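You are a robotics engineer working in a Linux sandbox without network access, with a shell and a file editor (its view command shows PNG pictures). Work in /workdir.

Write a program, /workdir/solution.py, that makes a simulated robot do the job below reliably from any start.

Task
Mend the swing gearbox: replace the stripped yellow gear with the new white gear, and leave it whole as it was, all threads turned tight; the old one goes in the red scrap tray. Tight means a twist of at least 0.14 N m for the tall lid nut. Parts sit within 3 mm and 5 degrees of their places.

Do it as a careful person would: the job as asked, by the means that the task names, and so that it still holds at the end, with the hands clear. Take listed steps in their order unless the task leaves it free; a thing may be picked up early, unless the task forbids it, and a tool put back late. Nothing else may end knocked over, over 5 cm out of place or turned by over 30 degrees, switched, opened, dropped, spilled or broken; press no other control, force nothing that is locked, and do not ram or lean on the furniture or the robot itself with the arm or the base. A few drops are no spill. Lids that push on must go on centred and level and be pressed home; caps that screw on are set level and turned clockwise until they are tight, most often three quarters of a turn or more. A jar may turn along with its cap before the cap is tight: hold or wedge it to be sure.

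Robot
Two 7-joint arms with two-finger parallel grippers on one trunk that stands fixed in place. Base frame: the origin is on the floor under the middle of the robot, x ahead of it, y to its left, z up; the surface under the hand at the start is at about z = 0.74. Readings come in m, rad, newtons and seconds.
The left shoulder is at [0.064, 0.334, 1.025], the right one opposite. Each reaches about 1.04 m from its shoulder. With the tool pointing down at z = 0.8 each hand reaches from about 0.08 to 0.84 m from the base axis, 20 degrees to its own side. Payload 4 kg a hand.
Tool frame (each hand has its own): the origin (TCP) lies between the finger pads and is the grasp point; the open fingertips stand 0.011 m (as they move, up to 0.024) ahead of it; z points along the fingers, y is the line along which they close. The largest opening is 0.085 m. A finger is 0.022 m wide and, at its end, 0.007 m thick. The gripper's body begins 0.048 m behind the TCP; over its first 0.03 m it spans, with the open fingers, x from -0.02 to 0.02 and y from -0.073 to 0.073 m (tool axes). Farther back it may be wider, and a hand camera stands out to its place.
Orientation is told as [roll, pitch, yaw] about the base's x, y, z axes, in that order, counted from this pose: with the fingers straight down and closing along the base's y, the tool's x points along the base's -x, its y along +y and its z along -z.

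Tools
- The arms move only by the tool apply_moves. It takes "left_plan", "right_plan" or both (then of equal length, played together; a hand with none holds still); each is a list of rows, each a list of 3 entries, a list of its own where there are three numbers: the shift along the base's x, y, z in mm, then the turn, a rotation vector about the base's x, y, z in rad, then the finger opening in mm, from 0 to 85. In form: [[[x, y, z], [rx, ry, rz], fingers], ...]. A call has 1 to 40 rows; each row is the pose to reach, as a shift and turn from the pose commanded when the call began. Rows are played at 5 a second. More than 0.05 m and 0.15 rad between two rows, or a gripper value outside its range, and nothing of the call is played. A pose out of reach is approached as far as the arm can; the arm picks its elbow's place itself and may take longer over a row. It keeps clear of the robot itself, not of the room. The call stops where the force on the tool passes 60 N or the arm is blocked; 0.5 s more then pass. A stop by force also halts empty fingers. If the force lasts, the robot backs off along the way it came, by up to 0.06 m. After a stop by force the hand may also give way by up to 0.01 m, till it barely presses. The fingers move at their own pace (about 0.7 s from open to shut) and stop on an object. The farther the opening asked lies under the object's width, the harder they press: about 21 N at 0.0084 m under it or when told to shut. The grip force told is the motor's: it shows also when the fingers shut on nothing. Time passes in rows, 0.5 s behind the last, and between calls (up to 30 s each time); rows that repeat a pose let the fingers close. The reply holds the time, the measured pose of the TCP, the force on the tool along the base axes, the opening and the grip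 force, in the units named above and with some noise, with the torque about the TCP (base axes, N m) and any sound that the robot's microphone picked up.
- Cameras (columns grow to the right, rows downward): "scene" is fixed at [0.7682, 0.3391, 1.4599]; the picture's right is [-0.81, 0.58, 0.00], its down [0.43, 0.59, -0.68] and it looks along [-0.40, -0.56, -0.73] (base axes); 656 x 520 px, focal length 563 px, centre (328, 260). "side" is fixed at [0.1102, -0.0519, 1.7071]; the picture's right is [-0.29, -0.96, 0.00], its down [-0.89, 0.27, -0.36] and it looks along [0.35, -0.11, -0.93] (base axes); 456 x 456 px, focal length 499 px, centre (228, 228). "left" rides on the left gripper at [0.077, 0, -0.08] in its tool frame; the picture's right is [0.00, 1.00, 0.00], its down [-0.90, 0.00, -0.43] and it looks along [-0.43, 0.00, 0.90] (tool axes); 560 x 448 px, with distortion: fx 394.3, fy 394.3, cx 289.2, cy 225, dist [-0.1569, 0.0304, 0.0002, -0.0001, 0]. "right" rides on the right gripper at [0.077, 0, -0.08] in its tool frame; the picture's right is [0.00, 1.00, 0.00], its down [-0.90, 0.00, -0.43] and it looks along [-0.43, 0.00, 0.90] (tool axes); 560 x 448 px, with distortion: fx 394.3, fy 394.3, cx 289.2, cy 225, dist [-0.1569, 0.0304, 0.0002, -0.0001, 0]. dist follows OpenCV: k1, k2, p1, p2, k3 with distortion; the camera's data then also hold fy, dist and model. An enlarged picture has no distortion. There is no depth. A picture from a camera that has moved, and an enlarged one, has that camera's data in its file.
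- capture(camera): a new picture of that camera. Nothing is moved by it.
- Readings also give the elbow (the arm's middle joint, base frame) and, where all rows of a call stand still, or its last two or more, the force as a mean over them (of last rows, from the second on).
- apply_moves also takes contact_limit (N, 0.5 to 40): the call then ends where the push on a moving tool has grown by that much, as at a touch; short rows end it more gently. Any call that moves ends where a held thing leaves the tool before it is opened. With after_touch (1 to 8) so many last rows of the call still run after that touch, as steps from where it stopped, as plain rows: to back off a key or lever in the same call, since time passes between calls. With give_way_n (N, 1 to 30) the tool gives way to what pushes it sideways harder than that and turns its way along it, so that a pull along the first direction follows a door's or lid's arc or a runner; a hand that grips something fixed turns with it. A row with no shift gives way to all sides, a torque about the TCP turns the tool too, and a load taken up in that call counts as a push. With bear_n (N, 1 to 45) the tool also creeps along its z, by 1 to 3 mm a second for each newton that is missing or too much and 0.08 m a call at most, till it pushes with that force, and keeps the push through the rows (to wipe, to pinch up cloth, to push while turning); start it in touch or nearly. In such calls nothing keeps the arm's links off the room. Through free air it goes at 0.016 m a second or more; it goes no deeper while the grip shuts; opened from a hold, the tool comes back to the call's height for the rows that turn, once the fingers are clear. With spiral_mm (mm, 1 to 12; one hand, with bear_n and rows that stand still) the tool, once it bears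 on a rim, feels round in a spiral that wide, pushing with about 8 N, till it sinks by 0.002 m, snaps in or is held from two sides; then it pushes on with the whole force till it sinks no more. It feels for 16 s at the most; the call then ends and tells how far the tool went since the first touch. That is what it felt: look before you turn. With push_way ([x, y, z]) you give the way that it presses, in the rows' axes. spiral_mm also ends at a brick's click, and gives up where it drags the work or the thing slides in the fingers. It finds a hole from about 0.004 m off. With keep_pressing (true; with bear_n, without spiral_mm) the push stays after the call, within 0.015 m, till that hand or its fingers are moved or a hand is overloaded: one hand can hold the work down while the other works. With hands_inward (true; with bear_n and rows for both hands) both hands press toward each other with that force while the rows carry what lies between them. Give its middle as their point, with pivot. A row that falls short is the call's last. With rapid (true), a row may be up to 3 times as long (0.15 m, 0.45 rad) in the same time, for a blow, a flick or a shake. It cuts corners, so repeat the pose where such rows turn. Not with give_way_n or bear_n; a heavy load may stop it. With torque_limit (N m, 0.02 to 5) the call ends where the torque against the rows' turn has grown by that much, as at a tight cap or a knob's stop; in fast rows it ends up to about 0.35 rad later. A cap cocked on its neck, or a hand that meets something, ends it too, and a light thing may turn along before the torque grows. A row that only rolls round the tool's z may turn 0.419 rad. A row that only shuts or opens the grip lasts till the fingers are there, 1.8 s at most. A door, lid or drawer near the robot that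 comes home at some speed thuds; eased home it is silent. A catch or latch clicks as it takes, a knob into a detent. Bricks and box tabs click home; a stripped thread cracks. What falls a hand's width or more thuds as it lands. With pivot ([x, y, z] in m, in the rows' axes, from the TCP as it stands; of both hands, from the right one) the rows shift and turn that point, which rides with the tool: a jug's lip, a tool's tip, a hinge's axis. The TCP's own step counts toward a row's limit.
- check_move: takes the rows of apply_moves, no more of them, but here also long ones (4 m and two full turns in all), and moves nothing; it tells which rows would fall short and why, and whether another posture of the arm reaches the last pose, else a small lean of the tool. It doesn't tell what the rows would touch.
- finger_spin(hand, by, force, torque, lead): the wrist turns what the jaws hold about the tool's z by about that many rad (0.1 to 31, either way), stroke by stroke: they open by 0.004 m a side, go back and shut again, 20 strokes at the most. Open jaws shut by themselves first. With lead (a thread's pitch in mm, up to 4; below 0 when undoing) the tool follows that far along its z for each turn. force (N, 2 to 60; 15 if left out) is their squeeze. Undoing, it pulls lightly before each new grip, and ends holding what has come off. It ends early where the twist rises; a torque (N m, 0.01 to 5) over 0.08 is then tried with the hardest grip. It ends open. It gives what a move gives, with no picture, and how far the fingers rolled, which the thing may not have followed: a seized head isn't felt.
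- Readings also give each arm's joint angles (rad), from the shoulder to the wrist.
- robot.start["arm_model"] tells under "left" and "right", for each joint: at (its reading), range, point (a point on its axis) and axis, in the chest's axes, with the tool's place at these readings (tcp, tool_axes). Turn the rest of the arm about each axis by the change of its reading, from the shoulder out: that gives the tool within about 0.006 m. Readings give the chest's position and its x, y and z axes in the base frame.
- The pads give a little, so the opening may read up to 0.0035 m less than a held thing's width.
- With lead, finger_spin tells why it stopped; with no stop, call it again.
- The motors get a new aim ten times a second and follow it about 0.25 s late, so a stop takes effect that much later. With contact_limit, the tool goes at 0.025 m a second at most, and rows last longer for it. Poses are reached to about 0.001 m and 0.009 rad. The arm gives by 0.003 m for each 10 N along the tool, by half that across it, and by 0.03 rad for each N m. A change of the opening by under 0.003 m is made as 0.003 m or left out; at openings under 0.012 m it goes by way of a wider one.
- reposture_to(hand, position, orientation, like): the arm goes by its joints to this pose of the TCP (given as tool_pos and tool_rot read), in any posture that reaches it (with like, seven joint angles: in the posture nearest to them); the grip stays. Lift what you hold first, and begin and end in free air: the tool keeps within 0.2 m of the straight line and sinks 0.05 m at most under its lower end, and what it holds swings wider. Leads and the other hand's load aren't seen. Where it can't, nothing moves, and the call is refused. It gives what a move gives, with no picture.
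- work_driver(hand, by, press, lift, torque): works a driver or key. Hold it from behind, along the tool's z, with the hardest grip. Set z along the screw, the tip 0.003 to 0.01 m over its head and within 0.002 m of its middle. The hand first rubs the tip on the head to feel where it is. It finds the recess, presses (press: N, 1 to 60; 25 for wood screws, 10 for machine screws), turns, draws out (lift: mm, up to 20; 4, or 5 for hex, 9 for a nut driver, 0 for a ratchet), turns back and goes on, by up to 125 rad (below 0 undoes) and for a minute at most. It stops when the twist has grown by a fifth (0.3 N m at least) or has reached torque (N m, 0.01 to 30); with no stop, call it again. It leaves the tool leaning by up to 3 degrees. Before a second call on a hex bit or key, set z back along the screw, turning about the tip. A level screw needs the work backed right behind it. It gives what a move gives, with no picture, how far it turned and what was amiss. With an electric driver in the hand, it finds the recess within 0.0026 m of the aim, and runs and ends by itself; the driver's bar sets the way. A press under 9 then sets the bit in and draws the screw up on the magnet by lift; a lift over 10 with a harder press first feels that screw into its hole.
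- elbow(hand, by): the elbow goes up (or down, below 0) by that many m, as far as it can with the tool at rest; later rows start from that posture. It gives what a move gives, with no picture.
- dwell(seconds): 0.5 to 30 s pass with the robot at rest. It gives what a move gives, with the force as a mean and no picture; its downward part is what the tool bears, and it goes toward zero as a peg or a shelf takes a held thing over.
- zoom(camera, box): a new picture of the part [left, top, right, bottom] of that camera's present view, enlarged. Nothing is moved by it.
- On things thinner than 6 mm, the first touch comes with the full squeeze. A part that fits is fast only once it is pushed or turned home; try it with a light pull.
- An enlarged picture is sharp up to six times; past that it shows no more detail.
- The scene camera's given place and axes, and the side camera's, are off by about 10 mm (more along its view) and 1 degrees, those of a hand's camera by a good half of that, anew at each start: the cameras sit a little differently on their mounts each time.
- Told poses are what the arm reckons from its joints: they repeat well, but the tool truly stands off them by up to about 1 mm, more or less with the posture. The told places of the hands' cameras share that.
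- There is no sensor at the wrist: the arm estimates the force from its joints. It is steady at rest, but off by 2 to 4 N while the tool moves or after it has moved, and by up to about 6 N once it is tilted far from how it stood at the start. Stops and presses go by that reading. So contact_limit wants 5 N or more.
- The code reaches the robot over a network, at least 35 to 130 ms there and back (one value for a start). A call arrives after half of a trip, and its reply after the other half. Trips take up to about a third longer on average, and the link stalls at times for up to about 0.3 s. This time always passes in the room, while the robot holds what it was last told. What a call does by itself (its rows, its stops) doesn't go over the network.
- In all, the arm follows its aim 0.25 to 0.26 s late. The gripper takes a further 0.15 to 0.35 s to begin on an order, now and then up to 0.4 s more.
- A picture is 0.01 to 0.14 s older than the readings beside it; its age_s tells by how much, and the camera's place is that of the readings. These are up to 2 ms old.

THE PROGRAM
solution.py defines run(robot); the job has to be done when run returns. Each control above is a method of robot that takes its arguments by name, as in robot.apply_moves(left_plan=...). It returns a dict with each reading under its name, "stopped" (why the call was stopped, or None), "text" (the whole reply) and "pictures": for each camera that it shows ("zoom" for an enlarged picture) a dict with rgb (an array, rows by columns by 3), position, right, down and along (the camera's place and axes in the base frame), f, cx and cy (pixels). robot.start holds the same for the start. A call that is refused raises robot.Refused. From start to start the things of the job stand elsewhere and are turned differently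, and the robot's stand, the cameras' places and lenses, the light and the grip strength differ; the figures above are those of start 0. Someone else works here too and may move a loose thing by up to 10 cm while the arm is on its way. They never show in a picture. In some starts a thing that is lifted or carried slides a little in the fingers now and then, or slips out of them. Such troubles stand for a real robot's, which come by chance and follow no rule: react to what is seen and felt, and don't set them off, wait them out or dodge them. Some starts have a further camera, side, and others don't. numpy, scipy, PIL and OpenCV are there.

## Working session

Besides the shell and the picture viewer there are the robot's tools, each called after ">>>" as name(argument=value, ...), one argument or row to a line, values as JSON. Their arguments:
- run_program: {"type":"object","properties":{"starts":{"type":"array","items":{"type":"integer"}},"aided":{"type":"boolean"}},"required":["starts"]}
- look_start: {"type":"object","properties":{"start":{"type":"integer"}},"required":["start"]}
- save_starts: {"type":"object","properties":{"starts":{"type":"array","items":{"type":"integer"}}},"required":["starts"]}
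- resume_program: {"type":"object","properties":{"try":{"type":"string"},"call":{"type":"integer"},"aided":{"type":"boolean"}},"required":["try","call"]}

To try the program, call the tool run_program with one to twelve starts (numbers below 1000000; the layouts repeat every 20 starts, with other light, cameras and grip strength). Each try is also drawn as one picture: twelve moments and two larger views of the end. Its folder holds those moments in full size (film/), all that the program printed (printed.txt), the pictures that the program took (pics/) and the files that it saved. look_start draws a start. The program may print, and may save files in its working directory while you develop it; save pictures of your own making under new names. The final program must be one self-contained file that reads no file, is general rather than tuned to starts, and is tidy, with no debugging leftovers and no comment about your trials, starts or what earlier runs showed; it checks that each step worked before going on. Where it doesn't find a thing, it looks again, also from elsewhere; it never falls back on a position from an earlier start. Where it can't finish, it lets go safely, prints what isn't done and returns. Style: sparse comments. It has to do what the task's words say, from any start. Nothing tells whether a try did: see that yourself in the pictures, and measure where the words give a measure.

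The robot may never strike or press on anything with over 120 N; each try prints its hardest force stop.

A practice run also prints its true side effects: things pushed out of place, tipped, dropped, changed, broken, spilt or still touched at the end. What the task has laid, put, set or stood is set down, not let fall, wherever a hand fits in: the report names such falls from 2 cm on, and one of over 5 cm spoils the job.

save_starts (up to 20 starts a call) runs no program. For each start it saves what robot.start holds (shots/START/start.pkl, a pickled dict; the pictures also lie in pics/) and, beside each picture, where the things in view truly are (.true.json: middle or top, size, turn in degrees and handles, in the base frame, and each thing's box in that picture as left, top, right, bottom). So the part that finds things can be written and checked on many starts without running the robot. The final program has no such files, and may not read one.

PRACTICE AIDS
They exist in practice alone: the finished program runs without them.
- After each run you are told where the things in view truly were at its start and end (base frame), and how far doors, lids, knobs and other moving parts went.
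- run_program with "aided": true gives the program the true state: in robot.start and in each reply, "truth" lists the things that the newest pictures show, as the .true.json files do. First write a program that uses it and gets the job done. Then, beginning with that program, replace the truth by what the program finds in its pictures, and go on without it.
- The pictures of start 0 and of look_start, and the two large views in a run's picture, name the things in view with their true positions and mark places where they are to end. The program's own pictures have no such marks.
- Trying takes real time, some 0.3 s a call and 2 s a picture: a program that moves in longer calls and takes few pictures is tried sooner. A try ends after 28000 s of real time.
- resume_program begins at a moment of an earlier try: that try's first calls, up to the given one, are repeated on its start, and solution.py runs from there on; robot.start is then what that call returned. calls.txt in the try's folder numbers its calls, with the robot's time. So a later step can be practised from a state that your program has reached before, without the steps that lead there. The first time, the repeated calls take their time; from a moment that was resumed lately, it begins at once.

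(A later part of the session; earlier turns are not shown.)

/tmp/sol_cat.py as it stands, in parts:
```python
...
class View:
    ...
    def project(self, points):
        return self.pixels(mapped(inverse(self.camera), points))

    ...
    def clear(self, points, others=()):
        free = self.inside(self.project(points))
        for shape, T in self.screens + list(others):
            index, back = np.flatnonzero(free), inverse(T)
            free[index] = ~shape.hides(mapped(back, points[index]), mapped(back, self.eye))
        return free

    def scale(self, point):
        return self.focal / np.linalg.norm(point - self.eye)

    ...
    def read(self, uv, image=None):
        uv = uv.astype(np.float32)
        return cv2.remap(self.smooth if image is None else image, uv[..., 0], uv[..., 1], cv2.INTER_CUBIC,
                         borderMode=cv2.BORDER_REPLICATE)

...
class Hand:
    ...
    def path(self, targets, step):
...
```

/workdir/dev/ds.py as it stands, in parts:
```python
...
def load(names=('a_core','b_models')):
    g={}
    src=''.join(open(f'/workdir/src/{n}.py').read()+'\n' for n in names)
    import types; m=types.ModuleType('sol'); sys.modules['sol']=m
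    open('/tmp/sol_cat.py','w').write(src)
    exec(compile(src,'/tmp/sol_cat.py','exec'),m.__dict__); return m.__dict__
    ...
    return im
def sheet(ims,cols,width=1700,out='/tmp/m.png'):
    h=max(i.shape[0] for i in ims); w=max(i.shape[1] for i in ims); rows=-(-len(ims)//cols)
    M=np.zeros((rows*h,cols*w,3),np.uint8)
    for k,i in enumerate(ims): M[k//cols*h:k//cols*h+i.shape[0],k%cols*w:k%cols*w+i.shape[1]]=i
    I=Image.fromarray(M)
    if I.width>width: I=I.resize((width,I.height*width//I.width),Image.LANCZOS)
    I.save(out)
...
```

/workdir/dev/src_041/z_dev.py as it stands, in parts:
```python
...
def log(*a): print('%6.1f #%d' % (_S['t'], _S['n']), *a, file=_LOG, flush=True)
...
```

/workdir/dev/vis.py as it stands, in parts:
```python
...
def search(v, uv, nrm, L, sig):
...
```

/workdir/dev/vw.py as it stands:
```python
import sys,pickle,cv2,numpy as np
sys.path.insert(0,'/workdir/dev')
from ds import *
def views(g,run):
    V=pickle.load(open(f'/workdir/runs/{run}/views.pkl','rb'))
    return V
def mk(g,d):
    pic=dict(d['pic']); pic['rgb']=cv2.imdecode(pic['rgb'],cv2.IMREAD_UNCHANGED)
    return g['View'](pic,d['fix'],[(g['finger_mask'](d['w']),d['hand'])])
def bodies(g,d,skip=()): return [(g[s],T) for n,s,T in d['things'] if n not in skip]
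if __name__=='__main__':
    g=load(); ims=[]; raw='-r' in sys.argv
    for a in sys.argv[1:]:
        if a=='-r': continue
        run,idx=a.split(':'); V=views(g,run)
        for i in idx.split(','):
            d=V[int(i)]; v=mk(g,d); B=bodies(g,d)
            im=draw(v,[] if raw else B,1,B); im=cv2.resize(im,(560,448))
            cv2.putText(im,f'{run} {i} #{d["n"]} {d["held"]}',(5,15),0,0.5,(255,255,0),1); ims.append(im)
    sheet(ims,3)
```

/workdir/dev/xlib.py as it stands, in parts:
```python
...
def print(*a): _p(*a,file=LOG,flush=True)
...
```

```bash
cd /workdir
python3 dev/dg.py 042 | cut -c1-5000 | fold -w 3000 | head -30; grep -h "HARNESS" runs/042*/log.txt | cut -c1-120
```

```text
042_start121 
    #40 grasp new gear proper True clr -0.1; #51 repost; #78 DROP[take knob]; #90 seek knob; #121 weak knob 0.38 [345.95 12; #134 weak knob 0.40 [346.1 129; #139 weak knob 0.00 None; #151 weak knob 0.38 [345.92 12; #165 weak knob 0.40 [346.05 12; #174 weak knob 0.00 None; #179 weak knob 0.00 None; #194 weak knob 0.39 [346.16 12; #199 weak knob 0.00 None; #204 weak knob 0.00 None; #209 weak knob 0.00 None; #223 weak knob 0.39 [346.2 129; #235 weak knob 0.40 [345.88 12; #238 weak knob 0.00 None; #238 found  [346.1 129.52 749.73] r[1.254, -0.912, -0.041]; #239 grasp knob proper False clr -0.1; #247 lay_down knob; #250 repost; #256 seek knob; #270 weak knob 0.38 [251.02 -1; #283 weak knob 0.40 [251.22 -1; #297 weak knob 0.39 [251.27 -1; #312 weak knob 0.43 [251.23 -1; #312 found  [251.23 -18.25 750.66] r[1.475, 0.66, -0.051]; #313 grasp knob proper False clr 1.4; #321 lay_down knob; #328 seek knob; #342 found  [275.02 -51.53 739.76] r[-0.0, 0.0, 0.0]; #394 DROP[take lid nut]; #406 seek lid nut; #436 weak lid nut 0.40 [ 512.6; #450 weak lid nut 0.41 [ 513.0; #453 weak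 lid nut 0.00 None; #455 weak lid nut 0.00 None; #464 repost; #470 found  [ 512.86 -324.6 745.25] r[-1.123, -0.814, -0.004]; #471 grasp lid nut proper False clr -0.6; #480 grip lid nut NO; #480 seek lid nut; #494 weak lid nut 0.29 [ 514.0; #507 weak lid nut 0.31 [ 512.5; #510 weak lid nut 0.00 None; #512 weak lid nut 0.00 None; #518 repost; #527 weak lid nut 0.29 [ 512.2; #541 weak lid nut 0.29 [ 512.4; #555 weak lid nut 0.31 [ 512.9; #557 weak lid nut 0.00 None; #572 weak lid nut 0.33 [ 513.0; #586 weak lid nut 0.30 [ 512.8; #591 weak lid nut 0.00 None; #594 weak lid nut 0.00 None; #596 weak lid nut 0.00 None; #598 weak lid nut 0.00 None; #598 found  [ 513.04 -325.44 748.51] r[-1.354, -0.616, 0.057]; #599 grasp lid nut proper False clr -1.3; #607 lay_down lid nut; #614 seek lid nut; #628 found  [251.64 -52.93 745.16] r[-1.373, 0.276, 0.06]; #629 grasp lid nut proper False clr 0.9; #637 lay_down lid nut; #644 seek lid nut; #658 found  [276. -50.47 740.38] r[-0.001, -0.0, -0.0]; #710 DROP[take lid nut]; #722 seek lid nut; #727 repost; #754 found  [ 448.89 -304.98 746.04] r[1.127, -0.844, -0.074]; #755 grasp lid nut proper False clr 1.1; #764 grip lid nut NO; #764 seek lid nut; #807 weak lid nut 0.00 None; #813 repost; #837 weak lid nut 0.42 [ 449.0; #850 weak lid nut 0.41 [ 448.5; #853 weak lid nut 0.00 None; #883 weak lid nut 0.00 None; #885 weak lid nut 0.00 None; #887 weak lid nut 0.00 None; #901 weak lid nut 0.44 [ 448.6; #901 found  [ 448.93 -303.41 746.54] r[0.952, -1.024, 0.071]; #902 grasp lid nut proper False clr 0.1; #907 seek lid nut; #945 weak lid nut 0.42 [ 449.1; #947 weak lid nut 0.00 None; #953 repost; #994 weak lid nut 0.00 None; #1023 weak lid nut 0.00 None; #1025 weak lid nut 0.00 None; #1027 weak lid nut 0.00 None; #1040 weak lid nut 0.39 [ 448. ; #1040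 found  [ 448.99 -303.34 745.99] r[0.96, -1.038, 0.074]; #1041 grasp lid nut proper False clr 0.5; #1050 grip lid nut N
O; #1050 seek lid nut; #1077 weak lid nut 0.44 [ 448.0; #1091 weak lid nut 0.35 [ 449. ; #1093 weak lid nut 0.00 None; #1099 repost; #1136 weak lid nut 0.41 [ 447.8; #1139 weak lid nut 0.00 None; #1167 weak lid nut 0.00 None; #1170 weak lid nut 0.00 None; #1172 weak lid nut 0.00 None; #1185 found  [ 448.12 -302.55 746.43] r[1.124, -0.848, -0.097]; #1186 grasp lid nut proper False clr -1.1; #1191 seek lid nut; #1217 weak lid nut 0.42 [ 448.2; #1232 weak lid nut 0.00 None; #1238 repost; #1279 weak lid nut 0.00 None; #1292 weak lid nut 0.36 [ 447.3; #1308 weak lid nut 0.00 None; #1312 weak lid nut 0.00 None; #1314 weak lid nut 0.00 None; #1327 weak lid nut 0.44 [ 448.3; #1327 found  [ 448.13 -302.3 746.81] r[1.121, -0.848, -0.093]; #1328 grasp lid nut proper False clr 0.2; #1337 grip lid nut NO; #1337 seek lid nut; #1364 weak lid nut 0.37 [ 447.0; #1377 weak lid nut 0.37 [ 447.0; #1379 weak lid nut 0.00 None; #1385 repost; #1395 weak lid nut 0.40 [ 447.4; #1410 weak lid nut 0.35 [ 448.3; #1423 weak lid nut 0.38 [ 447.0; #1426 weak lid nut 0.00 None; #1439 weak lid nut 0.33 [ 446.9; #1452 weak lid nut 0.42 [ 447.6; #1456 weak lid nut 0.00 None; #1458 weak lid nut 0.00 None; #1460 weak lid nut 0.00 None; #1504 DROP[take spring]; #1513 repost; #1520 seek spring; #1553 found  [355.89 148.02 747.26] r[-1.455, 0.648, 0.03]; #1554 grasp spring proper False clr 1.9; #1562 lay_down spring; #1569 seek spring; #1585 weak spring 0.39 [252.67 ; #1604 weak spring 0.42 [253.28 ; #1604 found  [253.28 -24.85 746.58] r[1.538, -0.001, -0.021]; #1605 grasp spring proper False clr 2.0; #1613 lay_down spring; #1620 seek spring; #1638 found  [292.75 -67.82 738.89] r[-0.0, 0.0, 0.0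]
042_start124 
    #44 weak new gear 0.20 [ 418.; #58 check; #71 lay_down new gear; #90 found  [ 274.38 -149.64 740.93] r[0.0, 0.0, 0.278]; #99 DROP[take knob]; #111 seek knob; #116 repost; #145 weak knob 0.42 [380. -60.; #163 weak knob 0.38 [379.94 -6; #179 weak knob 0.37 [379.98 -6; #196 weak knob 0.44 [380.08 -6; #196 found  [380.08 -60.56 749.3 ] r[-0.16, -1.488, -0.02]; #197 check; #198 grasp knob proper False clr 1.3; #206 lay_down knob; #213 seek knob; #227 weak knob 0.42 [252.22 -6; #239 repost; #245 weak knob 0.42 [252.91 -6; #245 found  [252.91 -62.06 749.26] r[-1.481, 0.313, 0.065]; #246 grasp knob proper False clr 1.4; #254 lay_down knob; #261 seek knob; #276 found  [274.94 -49.63 740.26] r[-0.001, -0.0, -0.0]; #281 sight knob NO; #281 seek knob; #297 found  [ 279.72 -120.91 740.33] r[-0.0, -0.0, -0.0]; #316 spiral[knob][-2.6, -1.5, 0.0]; #352 DROP[take lid nut]; #364 seek lid nut; #366 repost; #396 found  [ 414.95 -343.67 746.2 ] r[-1.293, 0.582, -0.021]; #397 grasp lid nut proper False clr 0.1; #406 grip lid nut NO; #406 seek lid nut; #447 found  [ 416.09 -344.54 745.81] r[-1.303, 0.59, -0.035]; #448 grasp lid nut proper False clr 0.8; #456 lay_down lid nut; #459 repost; #465 seek lid nut; #479 found  [251.17 -71.27 745.69] r[-1.387, 0.282, 0.051]; #480 grasp lid nut proper False clr 1.4; #488 lay_down lid nut; #495 seek lid nut; #510 found  [274.32 -50.85 740.76] r[-0.001, -0.001, -0.0]; #562 DROP[take lid nut]; #574 seek lid nut; #604 found  [ 422.9 -343.57 746.58] r[-1.382, 0.295, -0.004]; #605 grasp lid nut proper False clr -0.4; #614 grip lid nut NO; #614 seek lid nut; #619 repost; #657 weak lid nut 0.00 None; #663 repost; #704 weak lid nut 0.00 None; #736 weak lid nut 0.00 None; #741 weak lid nut 0.00 None; #743 weak lid nut 0.00 None; #756 found  [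 423.92 -346.42 746.55] r[-1.395, 0.303, -0.028]; #757 grasp lid nut proper False clr 1.5; #765 lay_down lid nut; #772 seek lid nut; #786 found  [251.37 -70.42 744.95] r[-1.355, 0.274, 0.048]; #787 grasp lid nut proper False clr 0.2; #795 lay_down lid nut; #802 seek lid nut; #817 found  [275.13 -50.52 740.31] r[-0.001, -0.001, -0.0]; #867 DROP[take spring]; #879 seek spring; #906 weak spring 0.00 None; #924 weak spring 0.25 [ 383.26; #942 weak spring 0.21 [345.6 1; #956 repost; #962 weak spring 0.19 [ 285.77; #980 found  [ 422.88 -327.41 748.31] r[-1.409, 0.625, 0.02]; #981 grasp spring proper False clr -1.3; #990 grip spring NO; #990 seek spring; #1008 weak spring 0.23 [ 389.79; #1021 repost; #1027 weak spring 0.29 [ 383.36; #1045 weak spring 0.22 [345.47 ; #1063 weak spring 0.28 [ 384.6 ; #1081 weak spring 0.34 [ 375.21; #1113 repost; #1119 weak spring 0.30 [ 381.92; #1137 weak spring 0.26 [ 388.01; #1154 weak spring 0.24 [346.93 ; #1162 weak spring 0.00 None; #1179 weak spring 0.18 [ 275.54; #1197 weak spring 0.22 [344.99 ; #1215 weak spring 0.26 [344.6 1; #1233 weak spring 0.24 [345.37 ; #1250 weak spring 0.37 [ 427.47; #1250 found  [ 404.36 -127.22 799.59] r[0.0, -0.0, -0.0]; #1251 grasp spri
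ng proper False clr -1.0; #1255 sight spring NO; #1255 seek spring; #1273 weak spring 0.28 [ 382.37; #1288 weak spring 0.27 [347.01 ; #1306 weak spring 0.23 [345.37 ; #1320 repost; #1326 weak spring 0.31 [ 381.47; #1344 weak spring 0.38 [ 375.21; #1353 found  [ 382.19 -132.89 805.98] r[-1.555, -0.0, 0.002]; #1354 grasp spring proper False clr 1.1; #1363 grip spring NO; #1363 seek spring; #1381 weak spring 0.19 [ 285.38; #1393 weak spring 0.21 [347.21 ; #1411 weak spring 0.26 [343.8 1; #1425 repost; #1431 weak spring 0.35 [ 384.13; #1449 weak spring 0.20 [379.54 ; #1485 weak spring 0.14 [358.7 -; #1496 repost; #1505 weak spring 0.22 [ 287.21; #1522 weak spring 0.22 [345.49 ; #1529 weak spring 0.00 None; #1547 weak spring 0.34 [ 375.85; #1565 weak spring 0.28 [344.44 ; #1583 weak spring 0.26 [345.69 ; #1601 weak spring 0.25 [364.32 ; #1615 weak spring 0.25 [ 389.57; #1615 found  [ 376.04 -127.26 800.49] r[0.0, -0.0, 0.0]; #1620 sight spring NO; #1620 seek spring; #1638 weak spring 0.05 [ 382.56; #1650 weak spring 0.23 [345.12 ; #1668 weak spring 0.25 [343.52 ; #1686 weak spring 0.17 [ 280.41; #1704 weak spring 0.32 [ 374.76; #1740 weak spring 0.10 [381.4 -; #1754 repost; #1760 weak spring 0.20 [ 279.97; #1775 weak spring 0.25 [345.61 ; #1792 weak spring 0.29 [344.71 ; #1808 weak spring 0.18 [ 279.91; #1826 weak spring 0.23 [344.41 ; #1844 weak spring 0.23 [345.04 ; #1862 weak spring 0.25 [364.67 ; #1866 weak spring 0.00 None; #1866 found  [ 391.02 -132.66 806.66] r[-1.55, 0.0, -0.002]; #1867 grasp spring proper False clr 2.3; #1876 grip spring NO; #1876 seek spring; #1893 weak spring 0.29 [ 388.81; #1901 found  [ 399.26 -126.98 754.58] r[-0.166, -1.574, 0.107]; #1903 repost; #1905 repost
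042_start127 
    #48 DROP[take knob]; #60 seek knob; #92 weak knob 0.43 [344.19 -9; #92 found  [344.19 -95.36 748.38] r[-1.456, -0.312, 0.036]; #93 grasp knob proper False clr 1.5; #101 lay_down knob; #108 seek knob; #118 repost; #124 found  [ 294.58 -211.38 741.08] r[-0.005, -0.005, -0.0]; #176 DROP[take lid nut]; #188 seek lid nut; #222 found  [ 428.63 -274.94 745.94] r[0.96, 1.046, -0.055]; #223 grasp lid nut proper False clr 1.6; #232 grip lid nut NO; #232 seek lid nut; #248 weak lid nut 0.44 [ 429.0; #270 repost; #276 weak lid nut 0.40 [ 429.0; #280 weak lid nut 0.00 None; #294 repost; #307 weak lid nut 0.44 [ 429.0; #319 weak lid nut 0.43 [ 429.1; #322 weak lid nut 0.00 None; #335 weak lid nut 0.39 [ 429.0; #351 weak lid nut 0.00 None; #355 weak lid nut 0.00 None; #357 repost; #360 weak lid nut 0.00 None; #365 weak lid nut 0.00 None; #365 found  [ 429.51 -272.89 746.54] r[0.963, 1.038, -0.072]; #366 grasp lid nut proper False clr -0.3; #367 stopped in row 11 (right hand): the force on the tool passed its limit at 64 N (; #370 seek lid nut; #415 weak lid nut 0.00 None; #423 repost; #449 repost; #462 weak lid nut 0.00 None; #475 weak lid nut 0.35 [ 428.7; #491 weak lid nut 0.00 None; #495 weak lid nut 0.00 None; #497 weak lid nut 0.00 None; #500 weak lid nut 0.00 None; #500 found  [ 429.4 -272.87 746.81] r[0.964, 1.047, -0.065]; #501 grasp lid nut proper False clr -0.2; #502 stopped in row 20 (right hand): the arm was blocked (upper arm on something outs; #505 seek lid nut; #507 repost; #555 weak lid nut 0.00 None; #560 repost; #582 weak lid nut 0.37 [ 428.6; #589 repost; #603 weak lid nut 0.00 None; #628 weak lid nut 0.36 [ 429.1; #632 weak lid nut 0.00 None; #636 weak lid nut 0.00 None; #638 weak lid nut 0.00 None; #641 weak lid nut 0.00 None; #641 found  [ 429.32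 -272.73 746.02] r[0.965, 1.039, -0.063]; #642 grasp lid nut proper False clr 0.4; #651 grip lid nut NO; #651 seek lid nut; #667 weak lid nut 0.39 [ 429.6; #681 weak lid nut 0.44 [ 430.5; #695 weak lid nut 0.41 [ 430.3; #699 weak lid nut 0.00 None; #705 repost; #727 weak lid nut 0.42 [ 430.2; #733 repost; #742 weak lid nut 0.43 [ 430.2; #746 weak lid nut 0.00 None; #772 weak lid nut 0.38 [ 430.2; #776 weak lid nut 0.00 None; #780 weak lid nut 0.00 None; #782 weak lid nut 0.00 None; #786 weak lid nut 0.00 None; #786 found  [ 430.48 -271.77 746.77] r[0.966, 1.05, -0.061]; #787 grasp lid nut proper False clr 0.3; #795 lay_down lid nut; #802 seek lid nut; #814 found  [398.18 191.52 746.38] r[1.403, -0.285, 0.053]; #815 grasp lid nut proper False clr 1.7; #823 lay_down lid nut; #830 seek lid nut; #844 found  [ 274.62 -190.97 740.36] r[-0.001, -0.0, -0.0]; #896 DROP[take lid nut]; #908 seek lid nut; #942 found  [ 463.32 -307.4 747.95] r[-0.982, -1.111, 0.068]; #943 grasp lid nut proper False clr 0.9; #952 grip lid nut NO; #952 seek lid nut; #960 repost; #997 weak lid nut 0.00 None; #1004 repost; #1043 weak lid nut 0.00 None; #1056 weak lid nut 0.43 [ 464.8; #1072 weak lid nut 0.00 None; #1079 weak li
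d nut 0.00 None; #1082 weak lid nut 0.00 None; #1085 weak lid nut 0.00 None; #1085 found  [ 465.14 -307.15 747.93] r[-0.988, -1.117, 0.066]; #1086 grasp lid nut proper False clr 0.1; #1095 grip lid nut NO; #1095 seek lid nut; #1138 weak lid nut 0.00 None; #1145 repost; #1171 repost; #1184 weak lid nut 0.00 None; #1213 weak lid nut 0.00 None; #1217 weak lid nut 0.00 None; #1220 weak lid nut 0.00 None; #1223 weak lid nut 0.00 None; #1223 found  [ 465.4 -306.85 746.74] r[-0.945, -1.062, 0.033]; #1224 grasp lid nut proper False clr 1.0; #1232 lay_down lid nut; #1239 seek lid nut; #1251 found  [ 271.83 -211.81 746.13] r[-1.398, 0.283, 0.062]; #1252 grasp lid nut proper False clr 1.6; #1260 lay_down lid nut; #1267 seek lid nut; #1281 found  [ 274.77 -190.6 739.95] r[0.0, -0.002, -0.0]; #1331 check; #1332 DROP[take spring]; #1344 seek spring; #1378 weak spring 0.23 [352.02 ; #1393 weak spring 0.25 [352.44 ; #1404 repost; #1410 weak spring 0.25 [355.88 ; #1429 found  [373.59 106.84 746.11] r[0.164, -1.553, -0.083]; #1430 grasp spring proper False clr 1.1; #1438 lay_down spring; #1445 seek spring; #1463 found  [514.55 4.16 747.69] r[-1.586, -0.0, -0.012]; #1464 grasp spring proper False clr 2.7; #1472 lay_down spring; #1479 seek spring; #1496 found  [ 293.39 -207.6 739.7 ] r[0.0, 0.0, 0.0]; #1506 DROP[take spring]; #1508 DROP[take spring]; #1510 seek spring; #1545 found  [368.99 129.68 746.91] r[-0.164, -1.554, -0.033]; #1546 grasp spring proper False clr 1.3; #1554 lay_down spring; #1561 seek spring; #1576 weak spring 0.43 [251.6 -; #1576 found  [251.6 -86.08 740.22] r[0.0, -0.0, -0.0]; #1579 repost
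042_start130 
    #118 DROP[take lid nut]; #130 seek lid nut; #160 found  [ 437.5 -410.42 746.68] r[-1.422, -0.306, 0.016]; #161 grasp lid nut proper False clr 1.4; #170 grip lid nut NO; #170 seek lid nut; #182 found  [ 440. -411.11 746.32] r[-1.417, -0.306, 0.019]; #183 grasp lid nut proper False clr 3.1; #192 grip lid nut NO; #192 seek lid nut; #230 repost; #233 weak lid nut 0.00 None; #235 repost; #263 weak lid nut 0.00 None; #266 weak lid nut 0.00 None; #296 weak lid nut 0.00 None; #300 weak lid nut 0.00 None; #302 weak lid nut 0.00 None; #314 found  [ 441.42 -410.09 745.46] r[-1.408, -0.302, 0.011]; #315 grasp lid nut proper False clr -0.2; #323 lay_down lid nut; #330 seek lid nut; #344 found  [ 492.44 -382.18 746.21] r[-1.397, 0.279, 0.064]; #345 grasp lid nut proper False clr 2.3; #353 lay_down lid nut; #360 seek lid nut; #375 found  [515.29 -60.81 739.74] r[-0.001, -0.0, 0.0]; #427 DROP[take lid nut]; #441 seek lid nut; #471 found  [ 454.21 -428.27 746.39] r[-1.411, -0.317, 0.064]; #472 grasp lid nut proper False clr 2.3; #480 lay_down lid nut; #487 seek lid nut; #501 weak lid nut 0.42 [ 492.1; #514 found  [ 492.43 -382.32 745.8 ] r[-1.412, 0.287, 0.056]; #515 grasp lid nut proper False clr 1.4; #523 lay_down lid nut; #530 seek lid nut; #536 repost; #545 found  [435.68 99.95 740.03] r[-0.001, -0.001, 0.0]
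042_start133 
    #76 DROP[take knob]; #88 seek knob; #118 found  [ 340.37 -102.5 749.92] r[-1.556, -0.002, 0.07]; #119 grasp knob proper False clr 2.8; #127 lay_down knob; #134 seek knob; #147 weak knob 0.34 [ 350.25 -; #161 weak knob 0.44 [ 351.01 -; #161 found  [ 351.01 -321.37 749.79] r[-1.492, 0.315, 0.076]; #162 grasp knob proper False clr 2.6; #170 lay_down knob; #177 seek knob; #179 repost; #193 weak knob 0.35 [ 333.23 -; #207 weak knob 0.40 [ 332.37 -; #222 weak knob 0.36 [ 333.09 -; #224 repost; #233 repost; #242 weak knob 0.33 [ 333.53 -; #257 weak knob 0.35 [ 333.34 -; #272 weak knob 0.41 [ 332.87 -; #286 weak knob 0.35 [ 332.41 -; #293 weak knob 0.00 None; #307 weak knob 0.35 [ 333.42 -; #321 weak knob 0.33 [ 332.16 -; #327 weak knob 0.00 None; #333 weak knob 0.00 None; #336 weak knob 0.00 None; #340 weak knob 0.00 None; #340 found  [ 332.87 -321.94 748.56] r[-1.524, 0.004, -0.065]; #341 grasp knob proper False clr 0.3; #349 lay_down knob; #352 repost; #358 seek knob; #361 repost; #375 found  [254.65 -71.2 740.05] r[0.0, -0.0, 0.0]; #427 DROP[take lid nut]; #439 seek lid nut; #469 found  [ 475.09 -306.51 746.79] r[0.421, 1.35, 0.061]; #470 grasp lid nut proper False clr 0.5; #479 grip lid nut NO; #479 seek lid nut; #506 found  [ 474.42 -304.98 746.63] r[0.43, 1.367, 0.057]; #507 grasp lid nut proper False clr 1.3; #516 grip lid nut NO; #516 seek lid nut; #550 repost; #556 weak lid nut 0.19 [ 389.5; #558 weak lid nut 0.00 None; #560 repost; #605 weak lid nut 0.00 None; #620 weak lid nut 0.43 [ 474.1; #635 weak lid nut 0.00 None; #639 weak lid nut 0.00 None; #641 repost; #643 weak lid nut 0.00 None; #646 weak lid nut 0.00 None; #646 found  [ 473.93 -303.35 745.69] r[0.433, 1.379, 0.058]; #647 grasp lid nut proper False clr 0.9; #655 lay_down lid nut; #662 seek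 lid nut; #674 found  [ 350.88 -331.24 746.81] r[-1.414, 0.287, 0.057]; #675 grasp lid nut proper False clr 3.0; #683 lay_down lid nut; #690 seek lid nut; #703 found  [ 332.98 -329.45 746.2 ] r[-1.429, 0.015, -0.055]; #704 grasp lid nut proper False clr 1.2; #712 lay_down lid nut; #719 seek lid nut; #734 found  [274.52 -50.14 740.22] r[-0.001, -0.0, 0.0]; #786 DROP[take lid nut]; #798 seek lid nut; #800 repost; #830 found  [ 336.4 -117.91 745.52] r[-1.38, 0.294, -0.0]; #831 grasp lid nut proper False clr 0.3; #839 lay_down lid nut; #842 repost; #845 DROP[take lid nut]; #847 seek lid nut; #880 found  [ 374.16 -288.75 739.86] r[-0.0, -0.001, -0.0]; #930 DROP[take spring]; #939 repost; #946 seek spring; #981 found  [257.02 144.01 739.6 ] r[-0.0, -0.0, 0.0]; #982 grasp spring proper False clr 1.4; #990 lay_down spring; #997 seek spring; #1014 found  [302.67 -69.05 746.3 ] r[-0.152, -1.476, 0.018]; #1015 grasp spring proper False clr 1.3; #1023 lay_down spring; #1025 repost; #1032 seek spring; #1046 found  [291.76 -67.88 738.52] r[-0.0, 0.0, 0.0]; #1047 grasp spring proper True clr -0.1; #1056 DROP[take spring]; #1065 repost; #1072 seek spring; #1107 found  [252.27 135.49 749.33] r[0.939, -0.499, -0
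.005]; #1108 grasp spring proper False clr -3.6; #1115 grip spring NO; #1115 seek spring; #1133 weak spring 0.22 [355.12 ; #1152 found  [245.61 126.89 748.21] r[-1.201, 0.864, 0.043]; #1153 grasp spring proper False clr 2.4; #1161 lay_down spring; #1168 seek spring; #1183 weak spring 0.33 [ 376.07; #1194 repost; #1200 weak spring 0.29 [ 375.46; #1216 weak spring 0.24 [303.39 ; #1234 weak spring 0.20 [ 277.69; #1248 repost; #1254 weak spring 0.20 [ 279.13; #1288 weak spring 0.29 [ 375.58; #1306 weak spring 0.29 [ 375.27; #1324 weak spring 0.21 [305.8 3; #1339 weak spring 0.06 [ 576.26; #1355 weak spring 0.19 [ 277.48; #1373 weak spring 0.22 [355.39 ; #1389 weak spring 0.23 [ 276.73; #1407 weak spring 0.25 [305.33 ; #1411 weak spring 0.00 None; #1411 found  [ 404.86 -127.11 799.81] r[-0.0, -0.0, -0.0]; #1412 grasp spring proper False clr -0.7; #1416 sight spring NO; #1416 seek spring; #1433 weak spring 0.32 [ 376.39; #1448 weak spring 0.23 [304.76 ; #1463 weak spring 0.23 [304.62 ; #1477 repost; #1483 weak spring 0.12 [ 179.72; #1501 weak spring 0.21 [378.12 ; #1535 weak spring 0.02 [ 366.95; #1553 weak spring 0.37 [ 376.7 ; #1565 weak spring 0.03 [ 376.13; #1574 repost; #1583 weak spring 0.07 [ 560.85; #1602 weak spring 0.22 [ 266.79; #1619 weak spring 0.24 [303.47 ; #1635 weak spring 0.22 [ 277.22; #1653 weak spring 0.23 [303.64 ; #1658 weak spring 0.00 None; #1658 found  [ 376.7 -126.62 800.19] r[-0.0, 0.0, 0.0]; #1663 sight spring NO; #1663 seek spring; #1681 weak spring 0.28 [ 375.58; #1697 weak spring 0.19 [ 266.43; #1712 weak spring 0.29 [ 378.21; #1723 repost; #1732 weak spring 0.18 [ 262.43; #1750 weak spring 0.20 [ 268.91; #1775 weak spring 0.28 [ 386.27; #1793 weak spring 0.03 [ 370.73; #1811 weak spring 0.30 [305.26 ; #1824 repost; #1830 weak spring 0.18 [ 278.31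; #1846 weak spring 0.20 [ 266.79; #1864 weak spring 0.25 [303.68 ; #1882 weak spring 0.19 [ 275.69; #1900 weak spring 0.25 [304.71 ; #1904 weak spring 0.00 None; #1904 found  [305.26 31.52 751.79]
042_start136 
    #76 DROP[take knob]; #88 seek knob; #120 weak knob 0.34 [394.82 14; #134 weak knob 0.37 [394.84 14; #142 weak knob 0.00 None; #150 weak knob 0.00 None; #158 weak knob 0.00 None; #167 weak knob 0.00 None; #172 weak knob 0.00 None; #187 weak knob 0.39 [394.8 148; #194 weak knob 0.00 None; #201 weak knob 0.00 None; #209 weak knob 0.00 None; #217 weak knob 0.00 None; #219 repost; #233 weak knob 0.40 [394.89 14; #236 weak knob 0.00 None; #236 found  [394.89 148.8 748.95] r[-0.471, -1.454, 0.045]; #237 grasp knob proper False clr 2.1; #245 lay_down knob; #252 seek knob; #257 repost; #266 found  [251.93 -62.85 749.37] r[-1.498, 0.322, -0.079]; #267 grasp knob proper False clr 1.5; #275 lay_down knob; #282 seek knob; #294 found  [254.41 -68.81 739.66] r[-0.0, -0.0, -0.0]; #346 DROP[take lid nut]; #358 seek lid nut; #388 found  [ 483.59 -342. 745.56] r[-1.419, 0.298, 0.015]; #389 grasp lid nut proper False clr 1.4; #398 grip lid nut NO; #398 seek lid nut; #430 weak lid nut 0.00 None; #433 weak lid nut 0.23 [ 360.0; #439 repost; #479 weak lid nut 0.00 None; #510 weak lid nut 0.00 None; #528 weak lid nut 0.21 [ 389.7; #531 weak lid nut 0.00 None; #536 weak lid nut 0.00 None; #536 found  [ 484.8 -343.59 746.17] r[-1.423, 0.3, 0.013]; #537 grasp lid nut proper False clr 0.9; #546 grip lid nut NO; #546 seek lid nut; #577 weak lid nut 0.00 None; #580 weak lid nut 0.23 [ 360.2; #597 repost; #632 weak lid nut 0.00 None; #673 weak lid nut 0.11 [ 388.7; #691 weak lid nut 0.24 [ 389.6; #694 weak lid nut 0.00 None; #699 weak lid nut 0.00 None; #699 found  [ 486.12 -343.95 745.78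] r[-1.402, 0.296, 0.007]; #700 grasp lid nut proper False clr 1.0; #708 lay_down lid nut; #715 seek lid nut; #727 found  [250.11 -71.64 745.06] r[-1.379, 0.28, 0.045]; #728 grasp lid nut proper False clr 1.1; #736 lay_down lid nut; #743 seek lid nut; #755 found  [274.97 -49.63 739.78] r[0.0, 0.0, -0.0]; #807 DROP[take lid nut]; #820 seek lid nut; #851 found  [ 475.05 -371.4 745.3 ] r[-1.429, 0.302, 0.006]; #852 grasp lid nut proper False clr 0.6; #861 grip lid nut NO; #861 seek lid nut; #886 found  [ 476.47 -371.58 746.51] r[-1.441, 0.304, 0.013]; #887 grasp lid nut proper False clr -0.9; #896 grip lid nut NO; #896 seek lid nut; #926 weak lid nut 0.00 None; #929 weak lid nut 0.23 [ 359.7; #935 repost; #981 weak lid nut 0.00 None; #1012 weak lid nut 0.00 None; #1019 weak lid nut 0.00 None; #1022 weak lid nut 0.00 None; #1036 found  [ 478.2 -371.99 748.16] r[-1.401, 0.3, -0.008]; #1037 grasp lid nut proper False clr 1.9; #1045 lay_down lid nut; #1052 seek lid nut; #1064 found  [252.36 -72.07 745.54] r[-1.382, 0.278, 0.053]; #1065 grasp lid nut proper False clr 2.2; #1073 lay_down lid nut; #1080 seek lid nut; #1092 found  [275.17 -51.11 740.03] r[-0.0, 0.0, 0.0]; #1142 DROP[take spring]; #1154 seek spring; #1193 weak spring 0.08 [ 190.2 ; #1202 weak spring 0.40 [ 392.32; #1220 weak spring 0.27 [344.36 ; #1231 repost; #1241 weak spring 0.40 [578.02 ; #1259 weak spring 0.13 [375.24 ; #1286 fou
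nd  [ 379.9 -187.96 754.03] r[0.167, 1.577, 0.109]; #1288 repost; #1290 repost
 151.9 #78 HARNESS left the tool knob board [350.87 129.44 740.32] [-0.9   0.43 -0.  ]
 920.8 #394 HARNESS left the tool lid nut tray [ 503.63 -322.43  739.94] [ 0.83  0.55 -0.  ]
1692.5 #710 HARNESS left the tool lid nut tray [ 450.67 -320.54  739.94] [-0.55  0.83  0.  ]
3416.9 #1474 HARNESS FAILED lid nut the lid nut was not found
3468.3 #1504 HARNESS left the tool spring board [366.68 157.57 740.32] [-0.91  0.42 -0.  ]
 201.7 #99 HARNESS left the tool knob gearbox [381.37 -71.52 740.38] [0. 1. 0.]
 787.1 #352 HARNESS left the tool lid nut tray [ 412.2  -335.42  740.25] [ 0.89 -0.45  0.  ]
1254.7 #562 HARNESS left the tool lid nut tray [ 415.48 -328.91  740.25] [ 0.89 -0.45  0.  ]
1821.4 #867 HARNESS left the tool spring tray [ 418.06 -323.77  740.25] [ 0.89 -0.45  0.  ]
3836.5 #1905 HARNESS FAILED spring a place is out of reach
  82.7 #48 HARNESS left the tool knob gearbox [353.93 -98.94 740.02] [-1.  0.  0.]
 398.4 #176 HARNESS left the tool lid nut tray [ 435.79 -293.85  740.09] [ 0.6  0.8 -0. ]
2065.7 #896 HARNESS left the tool lid nut tray [ 451.73 -305.93  740.09] [ 0.6  0.8 -0. ]
2968.2 #1332 HARNESS left the tool spring board [372.    99.93 740.4 ] [0. 1. 0.]
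3310.1 #1506 HARNESS left the tool spring board [370.13  99.93 740.4 ] [0. 1. 0.]
 259.8 #118 HARNESS left the tool lid nut tray [ 427.66 -402.08  739.52] [1.   0.09 0.  ]
 899.3 #427 HARNESS left the tool lid nut tray [ 429.46 -422.55  739.52] [1.   0.09 0.  ]
 125.2 #76 HARNESS left the tool knob gearbox [ 353.87 -103.9   739.98] [-1.  0.  0.]
 905.6 #427 HARNESS left the tool lid nut tray [ 485.06 -316.16  740.03] [ 0.17  0.98 -0.  ]
1749.4 #786 HARNESS left the tool lid nut gearbox [ 354.47 -100.8   739.92] [-1.  0.  0.]
2002.1 #930 HARNESS left the tool spring board [264.65 147.08 740.2 ] [-0.84  0.54 -0.  ]
2272.3 #1056 HARNESS left the tool spring board [257.4  135.72 740.19] [-0.84  0.54 -0.  ]
5043.8 #2402 HARNESS FAILED spring a place is out of reach
 127.5 #76 HARNESS left the tool knob board [393.82 143.6  739.52] [0.21 0.98 0.  ]
 777.9 #346 HARNESS left the tool lid nut tray [ 478.05 -331.18  739.42] [ 0.95 -0.31  0.  ]
1786.7 #807 HARNESS left the tool lid nut tray [ 469.16 -358.67  739.42] [ 0.95 -0.31  0.  ]
2434.2 #1142 HARNESS left the tool spring tray [ 481.44 -320.68  739.42] [ 0.95 -0.31  0.  ]
2727.5 #1290 HARNESS FAILED spring a place is out of reach
```

```bash
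cd /workdir; python3 - <<'E'
import glob,re
for f in sorted(glob.glob('runs/042*/log.txt')):
    L=open(f).read().split('\n'); cur=None
    for i,l in enumerate(L):
        m=re.search(r'-> choose_grasp (.*?) hand \[(.*?)\] r\[(.*?)\] w(\d+) o(\d+) proper (\w+) clr (\S+)',l)
        if m: cur=m.groups()
        if re.search(r'#\d+ grip ',l) and cur and cur[5]=='False':
            ws=[];touch=''
            for k in L[i+1:i+400]:
                if '-> grip' in k: res='True' in k; break
                m=re.search(r' w([\d.]+) g(\d+)',k)
                if m: ws.append((float(m.group(1)),int(m.group(2))))
                if 'TOUCH' in k: touch='TOUCH'
            g=[w for w,gg in ws if gg>5]
            if not res or cur[3] not in('20','14'): print(f[14:17],l.split()[1],cur[0],'r',cur[2],'w',cur[3],'o',cur[4],'clr',cur[6],'->',g[:1],touch,res)
E
grep -n "#36[5-9] \|#50[0-3] " runs/042_start127/log.txt | grep -v "TRUE\|fit \|find_" | cut -c1-420
```

```text
121 #243 knob r 0.02, -0.15, 2.471 w 25 o 31 clr -0.1 -> [25.4]  True
121 #475 lid nut r 0.104, -0.299, -0.982 w 11 o 25 clr -0.6 -> [16.8]  False
121 #603 lid nut r -0.083, 0.0, -2.658 w 40 o 46 clr -1.3 -> [40.2]  True
121 #759 lid nut r -0.141, 0.0, -2.311 w 20 o 34 clr 1.1 -> [22.2]  False
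121 #1045 lid nut r 0.039, 0.3, -2.31 w 20 o 34 clr 0.5 -> [21.8]  False
121 #1332 lid nut r 0.137, 0.149, 0.818 w 20 o 34 clr 0.2 -> [22.6]  False
124 #202 knob r -0.075, 0.0, -1.698 w 25 o 39 clr 1.3 -> [24.9]  True
124 #401 lid nut r 0.1, 0.0, -2.03 w 20 o 34 clr 0.1 -> [22.3]  False
124 #452 lid nut r -0.14, 0.0, 2.682 w 40 o 54 clr 0.8 -> [40.0]  True
124 #609 lid nut r 0.052, -0.3, -1.801 w 20 o 34 clr -0.4 -> [22.3]  False
124 #761 lid nut r -0.144, 0.0, 2.899 w 40 o 54 clr 1.5 -> [40.0]  True
124 #985 spring r 0.106, 0.0, -1.972 w 14 o 28 clr -1.3 -> [15.7] TOUCH False
124 #1358 spring r 0.0, 0.0, -1.568 w 14 o 28 clr 1.1 -> []  False
124 #1871 spring r 0.0, 0.45, 1.569 w 14 o 20 clr 2.3 -> []  False
127 #227 lid nut r 0.043, -0.3, 2.331 w 20 o 34 clr 1.6 -> [22.1]  False
127 #646 lid nut r -0.037, 0.15, -0.82 w 20 o 34 clr 0.4 -> [22.1]  False
127 #791 lid nut r 0.144, 0.0, -2.376 w 40 o 54 clr 0.3 -> [40.0]  True
127 #947 lid nut r 0.062, -0.3, -0.67 w 20 o 34 clr 0.9 -> [22.1]  False
127 #1090 lid nut r 0.065, -0.599, -0.683 w 20 o 34 clr 0.1 -> [22.3]  False
127 #1228 lid nut r -0.15, 0.0, -2.265 w 40 o 54 clr 1.0 -> [40.0]  True
130 #165 lid nut r 0.05, 0.0, 1.804 w 20 o 34 clr 1.4 -> [22.1]  False
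130 #187 lid nut r -0.049, 0.0, -1.333 w 20 o 34 clr 3.1 -> [22.1]  False
130 #319 lid nut r -0.131, 0.0, -2.92 w 40 o 54 clr -0.2 -> [40.1]  True
130 #476 lid nut r -0.124, 0.0, -2.857 w 40 o 54 clr 2.3 -> [40.1]  True
133 #123 knob r -0.015, 0.15, -3.071 w 25 o 39 clr 2.8 -> [25.2]  True
133 #474 lid nut r -0.04, 0.0, 2.906 w 20 o 34 clr 0.5 -> [22.4]  False
133 #511 lid nut r -0.043, 0.3, 2.893 w 20 o 34 clr 1.3 -> [22.0]  False
133 #651 lid nut r -0.125, 0.0, 1.324 w 40 o 54 clr 0.9 -> [40.0]  True
133 #1112 spring r 0.031, 0.0, 1.06 w 14 o 28 clr -3.6 -> [] TOUCH False
136 #241 knob r 0.042, 0.0, 1.303 w 25 o 39 clr 2.1 -> [25.5]  True
136 #393 lid nut r 0.055, -0.3, -1.778 w 20 o 34 clr 1.4 -> [22.4]  False
136 #541 lid nut r -0.054, -0.15, 1.374 w 20 o 34 clr 0.9 -> [22.4]  False
136 #704 lid nut r -0.138, 0.0, 2.941 w 40 o 54 clr 1.0 -> [40.0]  True
136 #856 lid nut r -0.058, 0.749, 1.342 w 20 o 34 clr 0.6 -> [22.4]  False
136 #891 lid nut r 0.054, -0.3, -1.779 w 20 o 34 clr -0.9 -> [22.4]  False
136 #1041 lid nut r -0.138, 0.0, 2.923 w 40 o 54 clr 1.9 -> [40.0]  True
593: 785.9 #365   -> seek lid nut None [ 429.51 -272.89  746.54] r[0.963, 1.038, -0.072]
594: 785.9 #366   -> choose_grasp lid nut hand [ 460.56 -305.32  768.3 ] r[0.039, -0.6, 2.305] w20 o34 proper False clr -0.3
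595: 825.3 #367      apply_ 13  [ 450.3 -348.1  967. ] [-0.021, -0.202, 2.033] F [ 0.1 -0.6  3.3] Tz -0.09 w46.0 g0 ey-0.29 sw98 q7 -0.62 stops so far: 1, the hardest at 64 N stopped in row 11 (right hand): the force on the tool passed its limit at 64 N (the readings are from after the stop); the commanded pose is now the measured one
596: 826.5 #368      apply_ 3  [ 450.  -348.   991.9] [-0.018, -0.225, 2.04] F [ 0.8 -0.7  0.1] Tz 0.05 w46.0 g0 ey-0.30 sw95 q7 -0.62 stops so far: 1, the hardest at 64 N
597: 826.5 #369       look 179 pose-aim [-0.14  0.02 -0.46] [19. 13.  9.]
763:1104.5 #500   -> seek lid nut None [ 429.4  -272.87  746.81] r[0.964, 1.047, -0.065]
764:1104.5 #501   -> choose_grasp lid nut hand [ 460.84 -304.98  768.31] r[-0.043, 0.6, -0.828] w20 o34 proper False clr -0.2
765:1140.9 #502      apply_ 29  [ 442.4 -354.1  961.3] [0.003, 0.478, -2.311] F [ 0.8 -2.3  1.2] Tz 0.19 w46.0 g0 ey-0.54 sw-60 q7 0.83 the right upper arm leant on something, up to 72 N hardest press of base, trunk or arm so far: 67 N stops so far: 2, the hardest at 64 N stopped in row 20 (right hand): the arm was blocked (upper arm on something outside); the commanded pose is now the measured one
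766:1142.1 #503      apply_ 3  [ 442.5 -353.9  986.4] [0.003, 0.478, -2.311] F [ 2.1 -1.8  1.7] Tz 0.11 w46.0 g0 ey-0.53 sw-59 q7 0.83 hardest press of base, trunk or arm so far: 67 N stops so far: 2, the hardest at 64 N
```

```bash
cd /workdir; cat dev/ds.py | head -40; python3 - <<'E'
import sys,pickle; sys.path.insert(0,'dev')
from vw import *
g=load(); globals().update({k:v for k,v in g.items() if not k.startswith('__') and k not in('views',)})
ims=[]
for run,P,n0,n1 in ('042_start124',(427,-323,746),990,1906),('042_start133',(355,-310,746),1161,2400),('042_start136',(490,-325,746),1142,1291):
    V=pickle.load(open(f'runs/{run}/views.pkl','rb')); got=[]
    for i,d in enumerate(V):
        if n0<d['n']<n1:
            v=mk(g,d); p=np.array([P],float)
            if v.clear(p+[0,0,4],bodies(g,d))[0]: got.append((v.scale(p[0]),i,d['n'],v))
    print(run,len(got),[(round(s,1),n) for s,i,n,v in got][:14])
    got=got[:3]+sorted(got[3:],key=lambda x:-x[0])[:3]
    for s,i,n,v in got+got[-1:]*(6-len(got)):
        u=v.project(np.array([P],float))[0]; h=int(30*s)
        im=cv2.getRectSubPix(v.rgb,(2*h,2*h),tuple(map(float,u))); im=cv2.resize(im,(260,260),interpolation=cv2.INTER_CUBIC).clip(0,255).astype(np.uint8)[...,::-1].copy()
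        cv2.putText(im,f'{run[-3:]} #{n} i{i}',(3,14),0,0.5,(0,255,255),1); ims.append(im)
cv2.imwrite('/tmp/m.png',np.vstack([np.hstack(ims[i:i+6]) for i in range(0,18,6)]))
E
```

```text
import pickle,glob,sys,numpy as np
from PIL import Image
np.set_printoptions(precision=3,suppress=True,linewidth=170)
def load(names=('a_core','b_models')):
    g={}
    src=''.join(open(f'/workdir/src/{n}.py').read()+'\n' for n in names)
    import types; m=types.ModuleType('sol'); sys.modules['sol']=m
    open('/tmp/sol_cat.py','w').write(src)
    exec(compile(src,'/tmp/sol_cat.py','exec'),m.__dict__); return m.__dict__
def sets(pat='02[123]_*'):
    for f in sorted(glob.glob(f'/workdir/runs/{pat}/cal.pkl')):
        D,T=pickle.load(open(f,'rb')); yield f.split('/')[-2],D,T
def toolT(d):
    T=np.eye(4); T[:3,:3]=d['R']; T[:3,3]=d['p']*1000; return T
def draw(v,bodies,scale=2,others=(),crop=None):
    import cv2
    im=cv2.resize(v.rgb.astype(np.uint8),None,fx=scale,fy=scale,interpolation=cv2.INTER_CUBIC); al=[]
    for shape,T in bodies:
        pts,uv,n=v.edges(shape,T,others)
        if not len(uv): continue
        al.append(uv)
        span=max(2,0.4*v.scale(T[:3,3])); o,c=v.nearest_edges(uv,n,span)
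        for p,oo,cc in zip(uv,o,c):
            cv2.circle(im,tuple(int(round(c)) for c in (p+.5)*scale-.5),1,(0,255,0) if abs(oo)<.4*span and cc>8 else (255,0,255),-1)
    if crop and al:
        uv=np.vstack(al)*scale; c=(uv.min(0)+uv.max(0))/2; h=max((uv.max(0)-uv.min(0)).max()/2+20,40)
        M=np.array([[crop/2/h,0,crop/2-c[0]*crop/2/h],[0,crop/2/h,crop/2-c[1]*crop/2/h]])
        im=cv2.warpAffine(im,M,(crop,crop),flags=cv2.INTER_AREA)
    return im
def sheet(ims,cols,width=1700,out='/tmp/m.png'):
    h=max(i.shape[0] for i in ims); w=max(i.shape[1] for i in ims); rows=-(-len(ims)//cols)
    M=np.zeros((rows*h,cols*w,3),np.uint8)
    for k,i in enumerate(ims): M[k//cols*h:k//cols*h+i.shape[0],k%cols*w:k%cols*w+i.shape[1]]=i
    I=Image.fromarray(M)
    if I.width>width: I=I.resize((width,I.height*width//I.width),Image.LANCZOS)
    I.save(out)
def dims_fit(g,make,d0,dsig,cases,spans=(0.6,0.5,0.4,0.4)):
    """cases: list of (pose, slack, views, others[, mountslack]); joint GN over dims with per-case nuisance (Schur)"""
    d=np.array(d0,float); pose,mapped,inverse=g['pose'],g['mapped'],g['inverse']
    nud=[pose(s[:3],s[3:]) for s in np.eye(6)*1e-4]
042_start124 71 [(np.float64(0.9), 992), (np.float64(1.2), 1001), (np.float64(1.4), 1004), (np.float64(1.2), 1007), (np.float64(0.9), 1010), (np.float64(1.2), 1026), (np.float64(1.1), 1062), (np.float64(1.0), 1065), (np.float64(1.1), 1074), (np.float64(1.1), 1080), (np.float64(1.1), 1083), (np.float64(1.1), 1086), (np.float64(1.1), 1092), (np.float64(1.2), 1098)]
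042_start133 106 [(np.float64(1.0), 1170), (np.float64(1.1), 1176), (np.float64(1.1), 1182), (np.float64(1.0), 1185), (np.float64(1.1), 1191), (np.float64(1.1), 1199), (np.float64(0.8), 1202), (np.float64(0.9), 1218), (np.float64(1.1), 1236), (np.float64(1.1), 1256), (np.float64(1.1), 1259), (np.float64(1.0), 1262), (np.float64(1.1), 1265), (np.float64(1.1), 1271)]
042_start136 10 [(np.float64(1.1), 1159), (np.float64(0.9), 1174), (np.float64(0.9), 1195), (np.float64(4.6), 1197), (np.float64(1.0), 1243), (np.float64(1.0), 1261), (np.float64(1.1), 1264), (np.float64(1.1), 1270), (np.float64(1.2), 1276), (np.float64(0.9), 1279)]
```

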